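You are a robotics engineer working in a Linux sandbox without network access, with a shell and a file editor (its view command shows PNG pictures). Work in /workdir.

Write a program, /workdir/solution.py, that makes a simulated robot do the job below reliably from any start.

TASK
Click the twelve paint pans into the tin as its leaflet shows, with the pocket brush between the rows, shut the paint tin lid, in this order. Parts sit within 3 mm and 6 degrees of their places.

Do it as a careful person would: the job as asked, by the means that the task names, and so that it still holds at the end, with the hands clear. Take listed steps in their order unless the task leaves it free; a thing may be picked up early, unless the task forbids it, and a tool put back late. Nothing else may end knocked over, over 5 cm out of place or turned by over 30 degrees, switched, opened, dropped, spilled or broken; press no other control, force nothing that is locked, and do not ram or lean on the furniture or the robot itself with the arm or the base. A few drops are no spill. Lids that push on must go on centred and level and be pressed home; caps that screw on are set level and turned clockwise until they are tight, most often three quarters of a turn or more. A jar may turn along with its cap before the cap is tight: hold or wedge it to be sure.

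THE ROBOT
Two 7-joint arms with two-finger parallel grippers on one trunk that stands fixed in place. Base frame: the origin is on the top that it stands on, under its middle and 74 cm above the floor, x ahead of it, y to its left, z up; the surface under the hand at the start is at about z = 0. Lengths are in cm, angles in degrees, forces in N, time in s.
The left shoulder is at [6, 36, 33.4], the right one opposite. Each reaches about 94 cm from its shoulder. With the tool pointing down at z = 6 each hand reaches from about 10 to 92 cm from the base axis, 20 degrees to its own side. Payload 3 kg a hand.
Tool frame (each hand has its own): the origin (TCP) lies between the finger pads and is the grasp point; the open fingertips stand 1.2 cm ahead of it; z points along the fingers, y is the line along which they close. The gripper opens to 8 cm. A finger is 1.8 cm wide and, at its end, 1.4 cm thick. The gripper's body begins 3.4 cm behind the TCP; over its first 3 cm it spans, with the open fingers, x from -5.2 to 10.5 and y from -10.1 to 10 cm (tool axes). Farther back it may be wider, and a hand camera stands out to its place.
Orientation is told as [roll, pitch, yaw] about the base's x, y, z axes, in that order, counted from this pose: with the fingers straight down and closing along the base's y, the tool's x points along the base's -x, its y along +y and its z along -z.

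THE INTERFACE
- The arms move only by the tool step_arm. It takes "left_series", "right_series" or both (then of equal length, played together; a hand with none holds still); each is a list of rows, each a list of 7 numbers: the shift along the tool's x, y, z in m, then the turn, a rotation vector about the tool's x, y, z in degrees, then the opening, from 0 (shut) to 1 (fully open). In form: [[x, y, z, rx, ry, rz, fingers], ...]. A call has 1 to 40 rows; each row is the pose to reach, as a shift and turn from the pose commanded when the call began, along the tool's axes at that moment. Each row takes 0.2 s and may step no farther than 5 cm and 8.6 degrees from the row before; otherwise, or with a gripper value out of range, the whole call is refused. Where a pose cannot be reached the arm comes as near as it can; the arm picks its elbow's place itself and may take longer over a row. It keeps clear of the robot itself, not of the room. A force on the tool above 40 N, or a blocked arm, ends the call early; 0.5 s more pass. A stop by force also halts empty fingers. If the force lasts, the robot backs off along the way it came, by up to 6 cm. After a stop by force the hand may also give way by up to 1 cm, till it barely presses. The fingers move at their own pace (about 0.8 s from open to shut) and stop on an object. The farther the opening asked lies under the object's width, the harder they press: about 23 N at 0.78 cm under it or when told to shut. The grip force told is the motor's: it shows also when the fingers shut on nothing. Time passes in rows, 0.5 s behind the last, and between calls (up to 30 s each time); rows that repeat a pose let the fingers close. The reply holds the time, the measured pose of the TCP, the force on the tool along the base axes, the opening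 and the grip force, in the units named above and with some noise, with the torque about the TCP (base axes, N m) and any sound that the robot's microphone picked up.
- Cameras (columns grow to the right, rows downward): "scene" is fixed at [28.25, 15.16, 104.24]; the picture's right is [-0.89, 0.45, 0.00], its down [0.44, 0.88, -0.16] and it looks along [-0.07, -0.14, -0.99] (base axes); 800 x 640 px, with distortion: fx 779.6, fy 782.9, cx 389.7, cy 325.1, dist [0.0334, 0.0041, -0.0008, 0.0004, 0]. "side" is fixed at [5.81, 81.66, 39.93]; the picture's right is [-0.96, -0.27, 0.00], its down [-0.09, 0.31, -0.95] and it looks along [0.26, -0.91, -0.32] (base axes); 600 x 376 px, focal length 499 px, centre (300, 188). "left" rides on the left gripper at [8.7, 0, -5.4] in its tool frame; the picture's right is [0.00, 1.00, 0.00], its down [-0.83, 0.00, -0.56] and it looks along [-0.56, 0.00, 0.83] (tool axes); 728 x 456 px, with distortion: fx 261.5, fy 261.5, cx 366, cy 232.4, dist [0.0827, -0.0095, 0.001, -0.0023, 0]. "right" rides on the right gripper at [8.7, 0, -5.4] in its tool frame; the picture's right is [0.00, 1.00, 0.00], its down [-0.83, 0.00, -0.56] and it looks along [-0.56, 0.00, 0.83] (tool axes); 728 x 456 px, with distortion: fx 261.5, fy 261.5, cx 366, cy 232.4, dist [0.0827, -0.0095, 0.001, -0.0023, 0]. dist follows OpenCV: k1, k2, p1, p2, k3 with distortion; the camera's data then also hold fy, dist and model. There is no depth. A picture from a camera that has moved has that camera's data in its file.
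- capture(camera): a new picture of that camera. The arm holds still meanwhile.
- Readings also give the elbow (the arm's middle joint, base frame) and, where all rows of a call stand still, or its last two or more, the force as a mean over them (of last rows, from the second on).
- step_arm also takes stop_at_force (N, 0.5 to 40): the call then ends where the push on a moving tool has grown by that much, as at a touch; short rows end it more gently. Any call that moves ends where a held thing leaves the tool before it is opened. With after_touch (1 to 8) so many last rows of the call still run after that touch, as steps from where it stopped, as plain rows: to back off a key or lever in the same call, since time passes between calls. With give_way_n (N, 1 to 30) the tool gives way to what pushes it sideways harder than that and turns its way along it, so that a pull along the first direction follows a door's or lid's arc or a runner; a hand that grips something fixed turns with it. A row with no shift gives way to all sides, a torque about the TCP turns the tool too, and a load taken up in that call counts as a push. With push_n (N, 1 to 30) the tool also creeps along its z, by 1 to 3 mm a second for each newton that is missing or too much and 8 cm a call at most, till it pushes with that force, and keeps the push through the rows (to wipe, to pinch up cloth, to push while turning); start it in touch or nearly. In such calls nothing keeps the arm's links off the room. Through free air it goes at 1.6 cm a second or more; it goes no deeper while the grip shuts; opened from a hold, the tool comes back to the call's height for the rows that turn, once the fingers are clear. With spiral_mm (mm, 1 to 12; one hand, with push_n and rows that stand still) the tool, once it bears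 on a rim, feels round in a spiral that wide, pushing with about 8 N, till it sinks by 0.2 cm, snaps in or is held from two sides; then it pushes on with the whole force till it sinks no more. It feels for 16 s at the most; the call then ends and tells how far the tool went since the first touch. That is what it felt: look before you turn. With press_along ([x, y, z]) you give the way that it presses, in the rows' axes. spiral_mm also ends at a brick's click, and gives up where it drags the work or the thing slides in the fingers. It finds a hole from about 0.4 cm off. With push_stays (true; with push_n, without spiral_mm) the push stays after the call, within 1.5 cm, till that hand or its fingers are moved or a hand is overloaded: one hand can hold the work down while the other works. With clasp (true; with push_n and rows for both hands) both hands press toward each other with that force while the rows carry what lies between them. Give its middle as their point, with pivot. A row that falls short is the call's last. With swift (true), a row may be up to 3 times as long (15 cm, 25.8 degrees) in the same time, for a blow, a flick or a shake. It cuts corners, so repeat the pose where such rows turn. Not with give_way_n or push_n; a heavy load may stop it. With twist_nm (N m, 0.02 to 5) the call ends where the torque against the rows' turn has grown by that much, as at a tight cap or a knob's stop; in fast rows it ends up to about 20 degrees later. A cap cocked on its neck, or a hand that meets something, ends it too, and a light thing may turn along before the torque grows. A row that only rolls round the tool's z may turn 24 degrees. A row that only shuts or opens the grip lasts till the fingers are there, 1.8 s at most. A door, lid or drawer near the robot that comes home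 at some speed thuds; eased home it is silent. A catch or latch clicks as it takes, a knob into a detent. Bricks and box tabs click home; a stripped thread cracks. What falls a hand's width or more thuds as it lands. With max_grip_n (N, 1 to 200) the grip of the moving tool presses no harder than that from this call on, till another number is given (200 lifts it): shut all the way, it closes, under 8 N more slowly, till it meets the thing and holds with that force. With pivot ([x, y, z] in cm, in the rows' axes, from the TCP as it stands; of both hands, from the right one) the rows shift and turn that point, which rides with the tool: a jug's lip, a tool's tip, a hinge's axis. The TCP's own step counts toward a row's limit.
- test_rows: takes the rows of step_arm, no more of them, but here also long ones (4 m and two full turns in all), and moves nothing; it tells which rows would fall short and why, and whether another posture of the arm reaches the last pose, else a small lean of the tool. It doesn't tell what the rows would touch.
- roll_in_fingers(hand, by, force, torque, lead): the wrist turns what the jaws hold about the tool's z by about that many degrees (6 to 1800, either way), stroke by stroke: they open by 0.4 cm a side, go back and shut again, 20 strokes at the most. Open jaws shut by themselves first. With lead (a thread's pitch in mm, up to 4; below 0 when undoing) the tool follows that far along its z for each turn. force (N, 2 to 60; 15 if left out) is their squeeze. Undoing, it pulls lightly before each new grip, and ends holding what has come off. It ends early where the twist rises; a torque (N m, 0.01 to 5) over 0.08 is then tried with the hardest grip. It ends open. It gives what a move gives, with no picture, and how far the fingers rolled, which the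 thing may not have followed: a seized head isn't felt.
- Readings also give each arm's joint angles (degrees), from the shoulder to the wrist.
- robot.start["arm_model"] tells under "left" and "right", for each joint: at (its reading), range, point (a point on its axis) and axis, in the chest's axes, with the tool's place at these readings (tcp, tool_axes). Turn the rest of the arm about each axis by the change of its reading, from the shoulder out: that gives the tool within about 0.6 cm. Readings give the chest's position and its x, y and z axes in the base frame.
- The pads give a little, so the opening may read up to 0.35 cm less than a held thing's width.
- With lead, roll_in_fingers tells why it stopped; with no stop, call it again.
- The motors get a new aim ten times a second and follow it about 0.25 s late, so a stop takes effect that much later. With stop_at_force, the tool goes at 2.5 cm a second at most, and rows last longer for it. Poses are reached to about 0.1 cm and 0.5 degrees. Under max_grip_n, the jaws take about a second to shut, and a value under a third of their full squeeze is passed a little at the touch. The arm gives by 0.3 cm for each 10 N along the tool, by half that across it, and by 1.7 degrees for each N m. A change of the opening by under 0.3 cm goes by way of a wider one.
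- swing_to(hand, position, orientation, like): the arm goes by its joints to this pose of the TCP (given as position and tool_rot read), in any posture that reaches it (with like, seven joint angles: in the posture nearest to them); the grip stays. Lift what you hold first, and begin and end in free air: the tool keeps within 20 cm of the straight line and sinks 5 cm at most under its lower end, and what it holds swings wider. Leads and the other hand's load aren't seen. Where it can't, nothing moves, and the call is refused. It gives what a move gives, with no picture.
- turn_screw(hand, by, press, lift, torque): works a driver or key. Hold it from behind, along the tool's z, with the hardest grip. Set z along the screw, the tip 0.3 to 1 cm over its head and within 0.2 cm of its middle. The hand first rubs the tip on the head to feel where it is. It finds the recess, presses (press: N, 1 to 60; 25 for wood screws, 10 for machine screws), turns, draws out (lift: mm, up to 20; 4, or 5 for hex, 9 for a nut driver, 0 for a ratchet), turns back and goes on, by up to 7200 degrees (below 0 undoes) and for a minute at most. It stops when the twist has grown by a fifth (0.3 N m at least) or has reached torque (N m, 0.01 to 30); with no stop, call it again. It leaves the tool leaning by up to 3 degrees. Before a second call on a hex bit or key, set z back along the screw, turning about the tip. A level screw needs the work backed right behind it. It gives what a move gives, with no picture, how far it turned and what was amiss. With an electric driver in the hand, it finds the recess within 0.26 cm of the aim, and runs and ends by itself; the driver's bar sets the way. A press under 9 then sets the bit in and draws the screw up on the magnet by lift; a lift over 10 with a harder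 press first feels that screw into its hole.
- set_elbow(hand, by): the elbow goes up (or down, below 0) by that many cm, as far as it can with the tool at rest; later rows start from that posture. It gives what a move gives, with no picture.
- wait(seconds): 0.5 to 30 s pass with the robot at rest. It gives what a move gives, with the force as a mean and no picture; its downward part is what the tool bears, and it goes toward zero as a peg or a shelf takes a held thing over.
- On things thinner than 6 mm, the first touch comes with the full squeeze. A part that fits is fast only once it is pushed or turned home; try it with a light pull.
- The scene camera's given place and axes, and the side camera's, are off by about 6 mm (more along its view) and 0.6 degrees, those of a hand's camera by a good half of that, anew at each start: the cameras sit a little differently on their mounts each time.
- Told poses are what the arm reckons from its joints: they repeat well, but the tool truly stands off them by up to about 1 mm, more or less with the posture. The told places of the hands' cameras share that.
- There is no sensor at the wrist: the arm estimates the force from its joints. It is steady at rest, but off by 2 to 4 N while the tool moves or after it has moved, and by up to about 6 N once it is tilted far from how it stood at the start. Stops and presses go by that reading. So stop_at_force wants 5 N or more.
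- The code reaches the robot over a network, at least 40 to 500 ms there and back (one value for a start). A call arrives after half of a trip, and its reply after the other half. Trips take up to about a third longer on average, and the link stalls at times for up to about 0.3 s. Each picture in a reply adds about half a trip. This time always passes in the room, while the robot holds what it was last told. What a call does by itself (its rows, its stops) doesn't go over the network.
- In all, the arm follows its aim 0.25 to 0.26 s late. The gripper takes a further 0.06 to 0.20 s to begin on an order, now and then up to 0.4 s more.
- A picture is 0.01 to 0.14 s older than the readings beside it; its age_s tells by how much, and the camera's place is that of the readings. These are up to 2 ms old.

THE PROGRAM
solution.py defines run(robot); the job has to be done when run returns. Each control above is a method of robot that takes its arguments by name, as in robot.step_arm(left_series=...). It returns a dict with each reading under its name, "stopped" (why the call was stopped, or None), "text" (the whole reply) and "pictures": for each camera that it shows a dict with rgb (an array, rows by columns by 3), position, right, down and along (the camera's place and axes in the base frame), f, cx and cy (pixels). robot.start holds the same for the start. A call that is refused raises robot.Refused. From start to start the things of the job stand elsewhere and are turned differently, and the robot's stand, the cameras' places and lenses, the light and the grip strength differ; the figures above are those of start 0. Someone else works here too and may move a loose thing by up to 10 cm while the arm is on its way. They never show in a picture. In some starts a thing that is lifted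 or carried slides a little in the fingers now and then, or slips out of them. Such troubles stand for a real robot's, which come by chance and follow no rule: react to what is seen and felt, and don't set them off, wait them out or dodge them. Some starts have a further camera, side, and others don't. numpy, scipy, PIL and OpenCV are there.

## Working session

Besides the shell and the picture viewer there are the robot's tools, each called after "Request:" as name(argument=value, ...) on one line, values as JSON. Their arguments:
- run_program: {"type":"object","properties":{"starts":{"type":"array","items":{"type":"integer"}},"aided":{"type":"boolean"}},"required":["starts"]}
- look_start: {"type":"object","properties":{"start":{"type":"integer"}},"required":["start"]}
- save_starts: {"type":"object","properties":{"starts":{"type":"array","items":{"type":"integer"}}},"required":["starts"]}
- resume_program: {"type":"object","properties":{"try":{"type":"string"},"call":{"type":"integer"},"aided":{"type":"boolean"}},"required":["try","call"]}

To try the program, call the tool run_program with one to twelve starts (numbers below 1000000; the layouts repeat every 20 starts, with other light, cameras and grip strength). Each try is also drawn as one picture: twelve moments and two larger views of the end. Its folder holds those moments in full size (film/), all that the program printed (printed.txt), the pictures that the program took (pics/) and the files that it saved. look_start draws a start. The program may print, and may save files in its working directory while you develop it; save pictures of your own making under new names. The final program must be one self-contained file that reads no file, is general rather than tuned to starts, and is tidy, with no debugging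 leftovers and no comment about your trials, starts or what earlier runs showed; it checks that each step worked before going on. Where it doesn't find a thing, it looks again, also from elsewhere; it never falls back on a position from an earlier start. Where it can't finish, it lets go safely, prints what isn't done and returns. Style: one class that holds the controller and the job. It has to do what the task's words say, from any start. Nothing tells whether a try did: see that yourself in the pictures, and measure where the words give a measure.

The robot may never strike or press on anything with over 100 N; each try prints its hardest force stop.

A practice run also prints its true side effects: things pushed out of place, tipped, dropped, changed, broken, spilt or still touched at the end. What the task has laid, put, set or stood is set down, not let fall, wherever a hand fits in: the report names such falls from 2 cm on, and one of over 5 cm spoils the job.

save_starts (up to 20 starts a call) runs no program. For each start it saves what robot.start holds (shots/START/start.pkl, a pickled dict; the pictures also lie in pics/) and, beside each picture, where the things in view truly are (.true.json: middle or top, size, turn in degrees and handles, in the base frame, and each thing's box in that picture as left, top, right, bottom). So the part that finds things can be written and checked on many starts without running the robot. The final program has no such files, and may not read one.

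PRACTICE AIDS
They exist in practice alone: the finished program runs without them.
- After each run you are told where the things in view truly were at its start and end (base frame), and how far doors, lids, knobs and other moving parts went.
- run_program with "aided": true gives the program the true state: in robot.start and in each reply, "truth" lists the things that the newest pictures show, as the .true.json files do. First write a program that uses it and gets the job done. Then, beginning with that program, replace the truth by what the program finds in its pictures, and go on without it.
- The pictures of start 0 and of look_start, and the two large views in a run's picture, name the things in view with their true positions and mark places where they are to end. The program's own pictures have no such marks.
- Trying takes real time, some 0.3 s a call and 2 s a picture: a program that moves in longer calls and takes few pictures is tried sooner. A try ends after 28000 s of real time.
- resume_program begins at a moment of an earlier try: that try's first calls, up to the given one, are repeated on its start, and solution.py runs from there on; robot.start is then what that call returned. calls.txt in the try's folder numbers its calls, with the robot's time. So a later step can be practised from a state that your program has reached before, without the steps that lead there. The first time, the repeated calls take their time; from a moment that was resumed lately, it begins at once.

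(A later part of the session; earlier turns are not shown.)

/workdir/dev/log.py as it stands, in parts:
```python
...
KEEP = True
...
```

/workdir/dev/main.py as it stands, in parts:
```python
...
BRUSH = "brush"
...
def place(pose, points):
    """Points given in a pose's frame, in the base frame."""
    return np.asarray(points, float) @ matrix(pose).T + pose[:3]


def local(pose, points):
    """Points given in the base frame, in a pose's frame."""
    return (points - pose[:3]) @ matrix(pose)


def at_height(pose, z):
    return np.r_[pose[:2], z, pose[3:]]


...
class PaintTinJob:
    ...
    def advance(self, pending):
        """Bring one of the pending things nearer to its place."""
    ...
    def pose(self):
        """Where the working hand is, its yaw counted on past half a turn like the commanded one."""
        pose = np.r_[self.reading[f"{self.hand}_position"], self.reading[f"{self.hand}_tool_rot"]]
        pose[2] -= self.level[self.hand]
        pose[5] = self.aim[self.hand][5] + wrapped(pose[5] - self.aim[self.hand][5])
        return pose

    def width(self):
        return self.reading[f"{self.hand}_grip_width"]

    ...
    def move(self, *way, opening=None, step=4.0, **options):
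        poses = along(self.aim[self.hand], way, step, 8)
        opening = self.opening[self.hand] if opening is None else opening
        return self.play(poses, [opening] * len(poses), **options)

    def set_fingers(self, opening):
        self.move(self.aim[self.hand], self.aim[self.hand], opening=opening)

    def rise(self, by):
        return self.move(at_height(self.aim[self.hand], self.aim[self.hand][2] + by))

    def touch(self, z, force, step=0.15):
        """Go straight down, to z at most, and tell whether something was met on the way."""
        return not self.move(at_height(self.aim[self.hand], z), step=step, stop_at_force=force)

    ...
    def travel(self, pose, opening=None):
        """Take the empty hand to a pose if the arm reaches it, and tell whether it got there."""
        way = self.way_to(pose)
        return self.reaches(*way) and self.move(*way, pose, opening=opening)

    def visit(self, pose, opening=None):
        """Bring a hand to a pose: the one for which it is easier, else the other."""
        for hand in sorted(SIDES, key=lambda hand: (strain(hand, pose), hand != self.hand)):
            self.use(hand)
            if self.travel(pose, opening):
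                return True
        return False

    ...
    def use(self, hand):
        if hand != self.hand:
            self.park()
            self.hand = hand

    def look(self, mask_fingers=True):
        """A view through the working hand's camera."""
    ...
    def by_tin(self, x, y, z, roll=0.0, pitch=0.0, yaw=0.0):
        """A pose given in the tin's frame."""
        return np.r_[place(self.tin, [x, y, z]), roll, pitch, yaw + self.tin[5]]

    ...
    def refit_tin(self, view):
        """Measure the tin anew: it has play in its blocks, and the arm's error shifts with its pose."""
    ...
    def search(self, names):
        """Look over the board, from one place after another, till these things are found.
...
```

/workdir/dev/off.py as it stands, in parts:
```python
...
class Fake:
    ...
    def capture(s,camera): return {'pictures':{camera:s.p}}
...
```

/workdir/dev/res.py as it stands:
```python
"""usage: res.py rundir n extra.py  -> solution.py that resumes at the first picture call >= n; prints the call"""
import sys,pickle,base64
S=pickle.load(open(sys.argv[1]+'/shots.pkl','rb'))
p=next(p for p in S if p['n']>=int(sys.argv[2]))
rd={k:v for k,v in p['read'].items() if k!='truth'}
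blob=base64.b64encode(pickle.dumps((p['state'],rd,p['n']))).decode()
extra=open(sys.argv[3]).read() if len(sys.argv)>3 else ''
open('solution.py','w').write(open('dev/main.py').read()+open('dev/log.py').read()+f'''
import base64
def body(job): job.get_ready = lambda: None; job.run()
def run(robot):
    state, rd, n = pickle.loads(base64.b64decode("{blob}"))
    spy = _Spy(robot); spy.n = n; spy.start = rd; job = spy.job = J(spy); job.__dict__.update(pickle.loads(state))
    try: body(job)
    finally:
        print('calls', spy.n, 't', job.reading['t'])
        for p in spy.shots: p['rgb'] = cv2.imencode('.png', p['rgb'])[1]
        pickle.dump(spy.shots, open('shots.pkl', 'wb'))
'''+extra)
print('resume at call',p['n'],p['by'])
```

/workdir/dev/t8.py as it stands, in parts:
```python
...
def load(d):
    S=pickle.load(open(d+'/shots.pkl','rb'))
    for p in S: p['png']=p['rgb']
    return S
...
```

Request:
run_program(starts=[24,25,22,27,28,29,30,32], aided=true)

```text
start 24: the program ran to its end; ended at 605 s after 412 calls; force stops 0; side effects: none; picture: runs/022_start24/film.png
truly, at the start (base frame, cm): pocket brush middle [40.5, -23.5, 1.3], turned -90.0 degrees; yellow paint pan middle [32.8, -18.9, 1.4], turned -117.0 degrees; orange paint pan middle [26.9, 14.4, 1.4], turned 23.0 degrees; red paint pan middle [25.0, -29.0, 1.4], turned -85.0 degrees; pink paint pan middle [33.0, 22.0, 1.4], turned -83.0 degrees; purple paint pan middle [25.0, 10.0, 1.4], turned -98.0 degrees; blue paint pan middle [33.0, -23.0, 1.4], turned -88.0 degrees; teal paint pan middle [33.0, 16.0, 1.4], turned -89.0 degrees; green paint pan middle [25.0, -17.0, 1.4], turned -97.0 degrees; beige paint pan middle [33.0, 10.0, 1.4], turned -95.0 degrees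; brown paint pan middle [34.5, -30.0, 1.4], turned -138.0 degrees; grey paint pan middle [25.0, -23.0, 1.4], turned -91.0 degrees; black paint pan middle [26.0, 22.9, 1.4], turned 12.0 degrees; paint tin lid middle [40.3, -3.5, 6.3], turned to 125.0 degrees (shut 0.0, open 125.0); paint tin leaflet middle [61.7, 3.3, 13.3], turned -91.0 degrees; paint tin drawing board middle [35.0, -3.5, 0.7], turned -90.0 degrees
truly, at the end (base frame, cm): pocket brush middle [30.6, -3.5, 1.7], turned -90.0 degrees; yellow paint pan middle [33.4, 2.0, 1.8], turned -90.0 degrees; orange paint pan middle [33.4, -0.2, 1.8], turned -90.0 degrees; red paint pan middle [33.4, -2.4, 1.8], turned -90.0 degrees; pink paint pan middle [33.4, -4.7, 1.8], turned -90.0 degrees; purple paint pan middle [33.4, -6.9, 1.8], turned -90.0 degrees; blue paint pan middle [33.4, -9.1, 1.8], turned -90.0 degrees; teal paint pan middle [27.8, 2.0, 1.8], turned -90.0 degrees; green paint pan middle [27.8, -0.2, 1.8], turned -90.0 degrees; beige paint pan middle [27.8, -2.4, 1.8], turned -90.0 degrees; brown paint pan middle [27.8, -4.7, 1.8], turned -92.0 degrees; grey paint pan middle [27.8, -6.9, 1.8], turned 90.0 degrees; black paint pan middle [27.8, -9.1, 1.8], turned -90.0 degrees; paint tin lid middle [30.5, -3.5, 2.6], turned to -0.0 degrees (shut 0.0, open 125.0)
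truly, parts that move: paint tin lid turns from 0 (shut) to 125 (open) degrees: 125 at the start, -0 to 125 on the way, -0 at the end
#79 put teal l OK seen-exp [-0.27  0.14  0.04] ag 0.84 ('true-exp', array([ 0.08, -0.02, -0.2 ]), 'yaw -0 tilt 1')
#82 home_in failed grey [ 25.03 -22.88   1.35   0.     0.    -1.2 ] None [ 25.  -23.    1.4 -91.    0. ]
#89 plan pan on end left shift cost 0.0 [  28.   -5.    3.    0.    0. -182.] -> [  27.  -21.    2.    0.    0. -180.] ways 2 z 4.5
#92 home_in failed pan on end [27.66 -4.97  2.74  0.    0.   -1.88] None []
#112 put beige l OK seen-exp [ 0.05  0.12 -0.01] ag 0.23 ('true-exp', array([ 0.1 , -0.06, -0.03]), 'yaw 0 tilt 1')
#148 put purple l OK seen-exp [0.04 0.13 0.05] ag 0.50 ('true-exp', array([ 0.1 , -0.02,  0.01]), 'yaw -1 tilt 0')
#166 put brown l OK seen-exp [ 0.12  0.15 -0.09] ag 0.93 ('true-exp', array([ 0.09, -0.01,  0.05]), 'yaw -1 tilt 0')
#189 put grey l OK seen-exp [-0.13  0.13 -0.02] ag 0.23 ('true-exp', array([ 0.05, -0.06, -0.  ]), 'yaw 0 tilt 1')
#367 put yellow l OK seen-exp [0.07 0.13 0.46] ag 0.86 ('true-exp', array([ 0.11, -0.03, -0.02]), 'yaw 1 tilt 1')
#394 nudge brush 1 OK [ 30.6  -3.5   1.7 -90.   60. ]
 #403 l [28.16, -3.45, 4.67] heard: click
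The tin is filled and shut.
calls 412 t 604.5

start 25: the program ran to its end; ended at 619 s after 407 calls; force stops 0; side effects: none; picture: runs/022_start25/film.png
truly, at the start (base frame, cm): pocket brush middle [35.5, -23.5, 1.3], turned -90.0 degrees; yellow paint pan middle [28.0, -17.0, 1.4], turned -94.0 degrees; orange paint pan middle [20.0, 16.0, 1.4], turned -92.0 degrees; red paint pan middle [20.0, -29.0, 1.4], turned -85.0 degrees; pink paint pan middle [28.0, 22.0, 1.4], turned -83.0 degrees; purple paint pan middle [20.0, 10.0, 1.4], turned -98.0 degrees; blue paint pan middle [28.0, -23.0, 1.4], turned -88.0 degrees; teal paint pan middle [28.0, 16.0, 1.4], turned -89.0 degrees; green paint pan middle [18.0, -15.7, 1.4], turned 84.0 degrees; beige paint pan middle [28.0, 10.0, 1.4], turned -95.0 degrees; brown paint pan middle [28.0, -29.0, 1.4], turned -82.0 degrees; grey paint pan middle [18.2, -24.5, 1.4], turned 18.0 degrees; black paint pan middle [19.1, 22.5, 1.4], turned 104.0 degrees; paint tin lid middle [35.3, -3.5, 6.3], turned to 125.0 degrees (shut 0.0, open 125.0); paint tin leaflet middle [57.0, -1.1, 13.3], turned -92.0 degrees; paint tin drawing board middle [30.0, -3.5, 0.7], turned -90.0 degrees
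truly, at the end (base frame, cm): pocket brush middle [25.6, -3.5, 1.7], turned -90.0 degrees; yellow paint pan middle [28.4, 2.0, 1.8], turned 90.0 degrees; orange paint pan middle [28.4, -0.2, 1.8], turned -89.0 degrees; red paint pan middle [28.4, -2.4, 1.8], turned -90.0 degrees; pink paint pan middle [28.4, -4.6, 1.8], turned -90.0 degrees; purple paint pan middle [28.4, -6.8, 1.8], turned -90.0 degrees; blue paint pan middle [28.4, -9.1, 1.8], turned -90.0 degrees; teal paint pan middle [22.8, 2.0, 1.8], turned -90.0 degrees; green paint pan middle [22.8, -0.2, 1.8], turned 90.0 degrees; beige paint pan middle [22.8, -2.4, 1.8], turned -90.0 degrees; brown paint pan middle [22.8, -4.6, 1.8], turned -92.0 degrees; grey paint pan middle [22.8, -6.8, 1.8], turned 90.0 degrees; black paint pan middle [22.8, -9.1, 1.8], turned 90.0 degrees; paint tin lid middle [25.5, -3.5, 2.6], turned to -0.0 degrees (shut 0.0, open 125.0)
truly, parts that move: paint tin lid turns from 0 (shut) to 125 (open) degrees: 125 at the start, -0 to 125 on the way, -0 at the end
#357 home_in failed brush [ 35.53 -30.31   1.3    0.     0.   -89.92] [ 35.5  -23.49   1.3    0.     0.    90.02] [ 35.5 -23.5   1.3 -90.    0. ]
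#382 nudge brush 1 -- [ 25.5  -3.5   1.7 -90.   30. ]
#389 nudge brush 2 OK [ 25.5  -3.4   1.7 -90.   30. ]
 #398 l [23.16, -3.55, 4.73] heard: click
The tin is filled and shut.
calls 407 t 618.4

start 22: the program ran to its end; ended at 486 s after 344 calls; force stops 0; side effects: none; picture: runs/022_start22/film.png
truly, at the start (base frame, cm): pocket brush middle [42.0, -25.1, 1.3], turned -22.0 degrees; yellow paint pan middle [34.8, -16.7, 1.4], turned -179.0 degrees; orange paint pan middle [25.0, 16.0, 1.4], turned -92.0 degrees; red paint pan middle [25.2, -27.8, 1.4], turned 87.0 degrees; pink paint pan middle [33.0, 22.0, 1.4], turned -83.0 degrees; purple paint pan middle [25.7, 8.2, 1.4], turned -154.0 degrees; blue paint pan middle [33.0, -23.0, 1.4], turned -88.0 degrees; teal paint pan middle [33.0, 16.0, 1.4], turned -89.0 degrees; green paint pan middle [25.0, -17.0, 1.4], turned -97.0 degrees; beige paint pan middle [33.0, 10.0, 1.4], turned -95.0 degrees; brown paint pan middle [33.0, -29.0, 1.4], turned -82.0 degrees; grey paint pan middle [25.0, -23.0, 1.4], turned -91.0 degrees; black paint pan middle [25.7, 20.8, 1.4], turned -56.0 degrees; paint tin lid middle [40.3, -3.5, 6.3], turned to 125.0 degrees (shut 0.0, open 125.0); paint tin leaflet middle [62.5, -1.1, 13.3], turned -93.0 degrees; paint tin drawing board middle [35.0, -3.5, 0.7], turned -90.0 degrees
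truly, at the end (base frame, cm): pocket brush middle [30.6, -3.5, 1.7], turned -90.0 degrees; yellow paint pan middle [33.4, 2.0, 1.8], turned -90.0 degrees; orange paint pan middle [33.4, -0.2, 1.8], turned -90.0 degrees; red paint pan middle [33.4, -2.4, 1.8], turned 89.0 degrees; pink paint pan middle [33.4, -4.6, 1.8], turned -90.0 degrees; purple paint pan middle [33.4, -6.8, 1.8], turned -90.0 degrees; blue paint pan middle [33.4, -9.1, 1.8], turned -90.0 degrees; teal paint pan middle [27.8, 2.0, 1.8], turned -90.0 degrees; green paint pan middle [27.8, -0.2, 1.8], turned -91.0 degrees; beige paint pan middle [27.8, -2.4, 1.8], turned -90.0 degrees; brown paint pan middle [27.8, -4.6, 1.8], turned -90.0 degrees; grey paint pan middle [27.8, -6.8, 1.8], turned -90.0 degrees; black paint pan middle [27.8, -9.1, 1.8], turned -90.0 degrees; paint tin lid middle [30.5, -3.5, 2.6], turned to -0.0 degrees (shut 0.0, open 125.0)
truly, parts that move: paint tin lid turns from 0 (shut) to 125 (open) degrees: 125 at the start, -0 to 125 on the way, -0 at the end
#147 put beige l OK seen-exp [-0.12  0.07 -0.27] ag 0.41 ('true-exp', array([-0.03,  0.02, -0.04]), 'yaw 0 tilt 0')
#281 plan brush right final cost 0.3 [ 42. -25.   2.  -5.   0. 158.] -> [31. -4.  4. -7.  0. 90.] ways 2 z 9.6
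#289 take failed brush [ 41.7  -25.43   6.68  -5.     0.   158.1 ] 2.2
#300 plan brush right final cost 1.9 [ 40. -25.   2.  -5.   0. 158.] -> [31. -4.  4. -7.  0. 90.] ways 3 z 6.6
#323 nudge brush 1 OK [ 30.6  -3.5   1.7 -90.    0. ]
 #335 l [28.17, -3.51, 4.61] heard: click
The tin is filled and shut.
calls 344 t 485.5

start 27: the program ran to its end; ended at 580 s after 387 calls; force stops 0; side effects: none; picture: runs/022_start27/film.png
truly, at the start (base frame, cm): pocket brush middle [40.5, -23.5, 1.3], turned -90.0 degrees; yellow paint pan middle [33.0, -17.0, 1.4], turned -94.0 degrees; orange paint pan middle [25.0, 16.0, 1.4], turned -92.0 degrees; red paint pan middle [25.0, -29.0, 1.4], turned -85.0 degrees; pink paint pan middle [33.0, 22.0, 1.4], turned -83.0 degrees; purple paint pan middle [23.4, 8.4, 1.4], turned -142.0 degrees; blue paint pan middle [33.0, -23.0, 1.4], turned -88.0 degrees; teal paint pan middle [33.0, 16.0, 1.4], turned -89.0 degrees; green paint pan middle [25.0, -17.0, 1.4], turned -97.0 degrees; beige paint pan middle [33.0, 10.0, 1.4], turned -95.0 degrees; brown paint pan middle [33.0, -29.0, 1.4], turned -82.0 degrees; grey paint pan middle [25.0, -23.0, 1.4], turned -91.0 degrees; black paint pan middle [25.0, 22.0, 1.4], turned -86.0 degrees; paint tin lid middle [40.3, -3.5, 6.3], turned to 125.0 degrees (shut 0.0, open 125.0); paint tin leaflet middle [61.3, -5.4, 13.3], turned -90.0 degrees; paint tin drawing board middle [35.0, -3.5, 0.7], turned -90.0 degrees
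truly, at the end (base frame, cm): pocket brush middle [30.6, -3.6, 1.7], turned -90.0 degrees; yellow paint pan middle [33.4, 2.0, 1.8], turned 90.0 degrees; orange paint pan middle [33.4, -0.2, 1.8], turned -90.0 degrees; red paint pan middle [33.5, -2.4, 1.8], turned -91.0 degrees; pink paint pan middle [33.5, -4.6, 1.8], turned -90.0 degrees; purple paint pan middle [33.5, -6.8, 1.8], turned -90.0 degrees; blue paint pan middle [33.5, -9.1, 1.8], turned -90.0 degrees; teal paint pan middle [27.8, 2.0, 1.8], turned 90.0 degrees; green paint pan middle [27.8, -0.2, 1.8], turned -90.0 degrees; beige paint pan middle [27.9, -2.4, 1.8], turned -90.0 degrees; brown paint pan middle [27.9, -4.6, 1.8], turned -92.0 degrees; grey paint pan middle [27.9, -6.9, 1.8], turned -90.0 degrees; black paint pan middle [27.9, -9.1, 1.8], turned -91.0 degrees; paint tin lid middle [30.6, -3.5, 2.6], turned to -0.0 degrees (shut 0.0, open 125.0); door lever middle [77.2, 71.2, 28.1], turned to -0.0 degrees (shut 0.0, open 40.0)
truly, parts that move: paint tin lid turns from 0 (shut) to 125 (open) degrees: 125 at the start, -0 to 125 on the way, -0 at the end; door lever turns from 0 (shut) to 40 (open) degrees: -0 at the start, -0 to -0 on the way, -0 at the end
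#65 home_in failed teal [33.06 16.06  1.35  0.    0.    0.61] None [ 37.2  19.6   1.4 -87.    0. ]
#199 put teal l OK seen-exp [ 0.14  0.06 -0.35] ag 0.70 ('true-exp', array([ 0.08, -0.01,  0.05]), 'yaw 0 tilt 1')
#220 put yellow l OK seen-exp [0.14 0.01 0.02] ag 0.45 ('true-exp', array([0.08, 0.02, 0.03]), 'yaw -0 tilt 0')
#369 nudge brush 1 OK [ 30.6  -3.6   1.7 -90.   60. ]
 #378 l [28.24, -3.41, 4.72] heard: click
The tin is filled and shut.
calls 387 t 579.4

start 28: the program ran to its end; ended at 469 s after 349 calls; force stops 0; side effects: none; picture: runs/022_start28/film.png
truly, at the start (base frame, cm): pocket brush middle [40.5, -28.5, 1.3], turned -90.0 degrees; yellow paint pan middle [33.0, -22.0, 1.4], turned -94.0 degrees; orange paint pan middle [25.0, 11.0, 1.4], turned -92.0 degrees; red paint pan middle [25.0, -34.0, 1.4], turned -85.0 degrees; pink paint pan middle [34.5, 15.5, 1.4], turned -65.0 degrees; purple paint pan middle [26.8, 4.7, 1.4], turned -156.0 degrees; blue paint pan middle [33.0, -28.0, 1.4], turned -88.0 degrees; teal paint pan middle [34.3, 9.7, 1.4], turned 6.0 degrees; green paint pan middle [25.0, -22.0, 1.4], turned -97.0 degrees; beige paint pan middle [33.0, 5.0, 1.4], turned -95.0 degrees; brown paint pan middle [34.9, -35.4, 1.4], turned 156.0 degrees; grey paint pan middle [25.0, -28.0, 1.4], turned -91.0 degrees; black paint pan middle [26.3, 16.8, 1.4], turned -19.0 degrees; paint tin lid middle [40.3, -8.5, 6.3], turned to 125.0 degrees (shut 0.0, open 125.0); paint tin leaflet middle [62.0, -8.5, 13.3], turned -90.0 degrees; paint tin drawing board middle [35.0, -8.5, 0.7], turned -90.0 degrees
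truly, at the end (base frame, cm): pocket brush middle [30.6, -8.5, 1.7], turned -90.0 degrees; yellow paint pan middle [33.4, -3.0, 1.8], turned 90.0 degrees; orange paint pan middle [33.4, -5.2, 1.8], turned -90.0 degrees; red paint pan middle [33.4, -7.4, 1.8], turned 92.0 degrees; pink paint pan middle [33.4, -9.6, 1.8], turned -90.0 degrees; purple paint pan middle [33.4, -11.8, 1.8], turned -90.0 degrees; blue paint pan middle [33.4, -14.1, 1.8], turned -90.0 degrees; teal paint pan middle [27.8, -3.0, 1.8], turned 90.0 degrees; green paint pan middle [27.8, -5.2, 1.8], turned -90.0 degrees; beige paint pan middle [27.8, -7.4, 1.8], turned -90.0 degrees; brown paint pan middle [27.8, -9.6, 1.8], turned -90.0 degrees; grey paint pan middle [27.8, -11.8, 1.8], turned -90.0 degrees; black paint pan middle [27.8, -14.1, 1.8], turned -90.0 degrees; paint tin lid middle [30.5, -8.5, 2.6], turned to -0.0 degrees (shut 0.0, open 125.0); door lever middle [77.2, 66.2, 28.1], turned to -0.0 degrees (shut 0.0, open 40.0)
truly, parts that move: paint tin lid turns from 0 (shut) to 125 (open) degrees: 125 at the start, -0 to 125 on the way, -0 at the end; door lever turns from 0 (shut) to 40 (open) degrees: -0 at the start, -0 to -0 on the way, -0 at the end
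#169 put purple l OK seen-exp [-0.22  0.    0.02] ag 0.64 ('true-exp', array([-0.09, -0.01, -0.14]), 'yaw -0 tilt 1')
#207 put yellow l OK seen-exp [-0.12  0.05  0.3 ] ag 0.77 ('true-exp', array([-0.11, -0.01, -0.04]), 'yaw -0 tilt 1')
#331 nudge brush 1 OK [ 30.5  -8.5   1.7 -90.   30. ]
 #340 l [28.06, -8.56, 4.59] heard: click
The tin is filled and shut.
calls 349 t 468.9

start 29: the program ran to its end; ended at 555 s after 391 calls; force stops 0; side effects: none; picture: runs/022_start29/film.png
truly, at the start (base frame, cm): pocket brush middle [35.5, -18.5, 1.3], turned -90.0 degrees; yellow paint pan middle [28.0, -12.0, 1.4], turned -94.0 degrees; orange paint pan middle [18.0, 22.6, 1.4], turned 76.0 degrees; red paint pan middle [20.0, -24.0, 1.4], turned -85.0 degrees; pink paint pan middle [28.0, 27.0, 1.4], turned -83.0 degrees; purple paint pan middle [20.0, 15.0, 1.4], turned -98.0 degrees; blue paint pan middle [26.1, -17.5, 1.4], turned 46.0 degrees; teal paint pan middle [28.0, 21.0, 1.4], turned -89.0 degrees; green paint pan middle [20.0, -12.0, 1.4], turned -97.0 degrees; beige paint pan middle [28.0, 15.0, 1.4], turned -95.0 degrees; brown paint pan middle [28.0, -24.0, 1.4], turned -82.0 degrees; grey paint pan middle [20.0, -18.0, 1.4], turned -91.0 degrees; black paint pan middle [20.0, 27.0, 1.4], turned -86.0 degrees; paint tin lid middle [35.3, 1.5, 6.3], turned to 125.0 degrees (shut 0.0, open 125.0); paint tin leaflet middle [57.3, -2.2, 13.3], turned -91.0 degrees; paint tin drawing board middle [30.0, 1.5, 0.7], turned -90.0 degrees
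truly, at the end (base frame, cm): pocket brush middle [25.5, 1.4, 1.7], turned -90.0 degrees; yellow paint pan middle [28.4, 7.1, 1.8], turned 90.0 degrees; orange paint pan middle [28.4, 4.8, 1.8], turned 90.0 degrees; red paint pan middle [28.4, 2.6, 1.8], turned -90.0 degrees; pink paint pan middle [28.4, 0.4, 1.8], turned -90.0 degrees; purple paint pan middle [28.4, -1.8, 1.8], turned -90.0 degrees; blue paint pan middle [28.4, -4.0, 1.8], turned 90.0 degrees; teal paint pan middle [22.8, 7.1, 1.8], turned -90.0 degrees; green paint pan middle [22.8, 4.8, 1.8], turned -90.0 degrees; beige paint pan middle [22.8, 2.6, 1.8], turned -90.0 degrees; brown paint pan middle [22.8, 0.4, 1.8], turned 90.0 degrees; grey paint pan middle [22.8, -1.8, 1.8], turned -90.0 degrees; black paint pan middle [22.8, -4.0, 1.8], turned -90.0 degrees; paint tin lid middle [25.5, 1.5, 2.6], turned to -0.0 degrees (shut 0.0, open 125.0)
truly, parts that move: paint tin lid turns from 0 (shut) to 125 (open) degrees: 125 at the start, -0 to 125 on the way, -0 at the end
#77 put grey l OK seen-exp [-0.02 -0.13  0.17] ag 0.25 ('true-exp', array([0.09, 0.04, 0.  ]), 'yaw 0 tilt 1')
#101 home_in failed brown [ 28.02 -24.13   1.35   0.     0.     8.02] [ 23.95 -28.34   1.35   0.     0.    -3.69] [ 24.  -28.2   1.4 -94.    0. ]
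#239 put brown l OK seen-exp [-0.16 -0.1   0.02] ag 0.57 ('true-exp', array([-0.04,  0.04, -0.01]), 'yaw 0 tilt 0')
#370 nudge brush 1 OK [ 25.4   1.5   1.7 -90.    0. ]
 #382 l [23.12, 1.42, 4.72] heard: click
The tin is filled and shut.
calls 391 t 555.4

start 30: the program ran to its end; ended at 456 s after 357 calls; force stops 0; side effects: none; picture: runs/022_start30/film.png
truly, at the start (base frame, cm): pocket brush middle [40.5, -23.5, 1.3], turned -90.0 degrees; yellow paint pan middle [32.8, -15.8, 1.4], turned -95.0 degrees; orange paint pan middle [25.0, 16.0, 1.4], turned -92.0 degrees; red paint pan middle [25.0, -29.0, 1.4], turned -85.0 degrees; pink paint pan middle [34.2, 21.2, 1.4], turned 46.0 degrees; purple paint pan middle [25.0, 10.0, 1.4], turned -98.0 degrees; blue paint pan middle [33.0, -23.0, 1.4], turned -88.0 degrees; teal paint pan middle [33.0, 16.0, 1.4], turned -89.0 degrees; green paint pan middle [25.0, -17.0, 1.4], turned -97.0 degrees; beige paint pan middle [33.0, 10.0, 1.4], turned -95.0 degrees; brown paint pan middle [33.0, -29.0, 1.4], turned -82.0 degrees; grey paint pan middle [25.0, -23.0, 1.4], turned -91.0 degrees; black paint pan middle [26.8, 22.6, 1.4], turned -90.0 degrees; paint tin lid middle [40.3, -3.5, 6.3], turned to 125.0 degrees (shut 0.0, open 125.0); paint tin leaflet middle [62.7, -2.1, 13.3], turned -92.0 degrees; paint tin drawing board middle [35.0, -3.5, 0.7], turned -90.0 degrees
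truly, at the end (base frame, cm): pocket brush middle [30.6, -3.6, 1.7], turned -90.0 degrees; yellow paint pan middle [33.4, 2.0, 1.8], turned 88.0 degrees; orange paint pan middle [33.4, -0.2, 1.8], turned -90.0 degrees; red paint pan middle [33.4, -2.4, 1.8], turned -90.0 degrees; pink paint pan middle [33.4, -4.6, 1.8], turned 90.0 degrees; purple paint pan middle [33.4, -6.8, 1.8], turned -90.0 degrees; blue paint pan middle [33.4, -9.1, 1.8], turned -90.0 degrees; teal paint pan middle [27.8, 2.0, 1.8], turned -90.0 degrees; green paint pan middle [27.8, -0.2, 1.8], turned -91.0 degrees; beige paint pan middle [27.8, -2.4, 1.8], turned -90.0 degrees; brown paint pan middle [27.8, -4.6, 1.8], turned -90.0 degrees; grey paint pan middle [27.8, -6.8, 1.8], turned -90.0 degrees; black paint pan middle [27.8, -9.1, 1.8], turned -90.0 degrees; paint tin lid middle [30.5, -3.5, 2.6], turned to -0.0 degrees (shut 0.0, open 125.0)
truly, parts that move: paint tin lid turns from 0 (shut) to 125 (open) degrees: 125 at the start, -0 to 125 on the way, -0 at the end
#339 nudge brush 1 OK [ 30.5  -3.6   1.7 -90.   30. ]
 #348 l [28.11, -3.54, 4.68] heard: click
The tin is filled and shut.
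calls 357 t 456.1

start 32: the program ran to its end; ended at 509 s after 354 calls; force stops 0; side effects: none; picture: runs/022_start32/film.png
truly, at the start (base frame, cm): pocket brush middle [40.5, -23.5, 1.3], turned -90.0 degrees; yellow paint pan middle [33.0, -17.0, 1.4], turned -94.0 degrees; orange paint pan middle [23.8, 16.0, 1.4], turned -150.0 degrees; red paint pan middle [25.0, -29.0, 1.4], turned -85.0 degrees; pink paint pan middle [33.0, 22.0, 1.4], turned -83.0 degrees; purple paint pan middle [25.0, 10.0, 1.4], turned -98.0 degrees; blue paint pan middle [33.0, -23.0, 1.4], turned -88.0 degrees; teal paint pan middle [33.0, 16.0, 1.4], turned -89.0 degrees; green paint pan middle [25.0, -17.0, 1.4], turned -97.0 degrees; beige paint pan middle [33.0, 10.0, 1.4], turned -95.0 degrees; brown paint pan middle [33.0, -29.0, 1.4], turned -82.0 degrees; grey paint pan middle [25.0, -23.0, 1.4], turned -91.0 degrees; black paint pan middle [25.0, 22.0, 1.4], turned -86.0 degrees; paint tin lid middle [40.3, -3.5, 6.3], turned to 125.0 degrees (shut 0.0, open 125.0); paint tin leaflet middle [62.7, -3.4, 13.3], turned -90.0 degrees; paint tin drawing board middle [35.0, -3.5, 0.7], turned -90.0 degrees
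truly, at the end (base frame, cm): pocket brush middle [30.5, -3.6, 1.7], turned -90.0 degrees; yellow paint pan middle [33.4, 2.0, 1.8], turned 90.0 degrees; orange paint pan middle [33.4, -0.2, 1.8], turned 90.0 degrees; red paint pan middle [33.4, -2.4, 1.8], turned -90.0 degrees; pink paint pan middle [33.4, -4.6, 1.8], turned -90.0 degrees; purple paint pan middle [33.4, -6.9, 1.8], turned -90.0 degrees; blue paint pan middle [33.4, -9.1, 1.8], turned -90.0 degrees; teal paint pan middle [27.8, 2.0, 1.8], turned -91.0 degrees; green paint pan middle [27.8, -0.2, 1.8], turned -90.0 degrees; beige paint pan middle [27.8, -2.4, 1.8], turned -90.0 degrees; brown paint pan middle [27.8, -4.6, 1.8], turned -90.0 degrees; grey paint pan middle [27.8, -6.9, 1.8], turned -90.0 degrees; black paint pan middle [27.8, -9.1, 1.8], turned -90.0 degrees; paint tin lid middle [30.5, -3.5, 2.6], turned to -0.0 degrees (shut 0.0, open 125.0); door lever middle [77.2, 71.1, 28.1], turned to -0.0 degrees (shut 0.0, open 40.0)
truly, parts that move: paint tin lid turns from 0 (shut) to 125 (open) degrees: 125 at the start, -0 to 125 on the way, -0 at the end; door lever turns from 0 (shut) to 40 (open) degrees: -0 at the start, -0 to -0 on the way, -0 at the end
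#206 put yellow l OK seen-exp [ 0.21  0.02 -0.01] ag 0.70 ('true-exp', array([ 0.15, -0.05,  0.04]), 'yaw 0 tilt 0')
#336 nudge brush 1 OK [ 30.5  -3.5   1.7 -90.   20. ]
 #345 l [28.14, -3.48, 4.67] heard: click
The tin is filled and shut.
calls 354 t 509.3
```

```bash
cd /workdir && cp dev/main.py dev/main_v2.py && python - <<'E'
import pickle
S=pickle.load(open('/workdir/runs/022_start30/shots.pkl','rb'))
print([(p['n'],p['by'][0][:4]) for p in S[:18]])
E
cat > /tmp/x.py <<'E'
def truth(job):
    r = job.robot.capture(camera=job.hand)
    T = {t['name']: t for t in r['truth']}
    return T['pocket brush']
def body(job):
    global KEEP; KEEP = False
    job.search([BRUSH]); job.use('left')
    rng = np.random.default_rng(0)
    first = True
    variants = {'cur': (7, 3.8, 0, 0.3, 200), 'soft': (7, 3.8, 0, 0.3, 4), 'lean3': (3, 3.68, 0, 0.42, 200), 'lean3soft': (3, 3.68, 0, 0.42, 4), 'pitch': (3, 3.8, 3.5, 0.42, 200), 'pitchsoft': (3, 3.8, 3.5, 0.42, 4)}
    job.advance([BRUSH]); 
    job.visit(job.by_tin(5, 0, 13, pitch=15), opening=8); job.refit_tin(job.look())
    t = truth(job); print(t)
    job.travel(job.by_tin(0, 0, 8, roll=7, yaw=-90), opening=2.2)
    for name, (lean, z, shift, height, force) in variants.items():
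        out = []
        for k in range(8):
            yb = t['centre'][1] - job.tin[1]
            g = job.by_tin(0, 0, 1.2 + height + 1.2, roll=8, yaw=-90)
            g[:2] = place(job.by_tin(0, 0, 0), [0, np.clip(yb, -1, 1) + shift, 0])[:2]; g[0] -= (1.2 - 0.5 + height) * np.sin(np.radians(8))
            job.move(at_height(g, 5), opening=1.8); job.touch(g[2], 6, step=0.3); zz = job.pose()[2]
            job.move(job.aim[job.hand], job.aim[job.hand], opening=0, max_grip_n=force); job.set_fingers(0)
            w = job.width(); tool = job.pose(); seat = local(tool, np.r_[job.by_tin(0, np.clip(yb, -1, 1), 1.72)[:3]]) * [1, 0, 1]
            job.rise(2)
            pitch = 0 if not shift else -np.degrees(np.arcsin((z + seat[2] - 1.76) / (5.8 + shift))) * np.sign(-seat[0])
            d = job.by_tin(0, 0, z, roll=lean, pitch=pitch, yaw=-90)
            d[:2] += job.by_tin(rng.normal(0, 0.04), 0, 0)[:2] - place(d, seat)[:2]
            job.move(at_height(d, z + 1)); job.touch(z, 6, step=0.3); job.set_fingers(0)
            job.set_fingers(1.7); job.move(job.by_tin(0, 0, 7, roll=7, yaw=-90), opening=3)
            t2 = truth(job)
            out.append('%d>%d(z%.2f w%.1f)' % (t['tilt'], t2['tilt'], zz, w) if k < 2 else '%d' % t2['tilt']); t = t2
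        print(name, 'pitch %.1f' % pitch, seat, ' '.join(out))
E
python dev/res.py runs/022_start30 52 /tmp/x.py
```

```text
[(9, 'find'), (16, 'cali'), (19, 'cali'), (22, 'cali'), (26, 'cali'), (38, 'cali'), (41, 'cali'), (44, 'cali'), (48, 'cali'), (51, 'read'), (54, 'sear'), (57, 'sear'), (60, 'sear'), (63, 'home'), (65, 'home'), (70, 'put_'), (81, 'home'), (83, 'home')]
resume at call 54 ['search']
```

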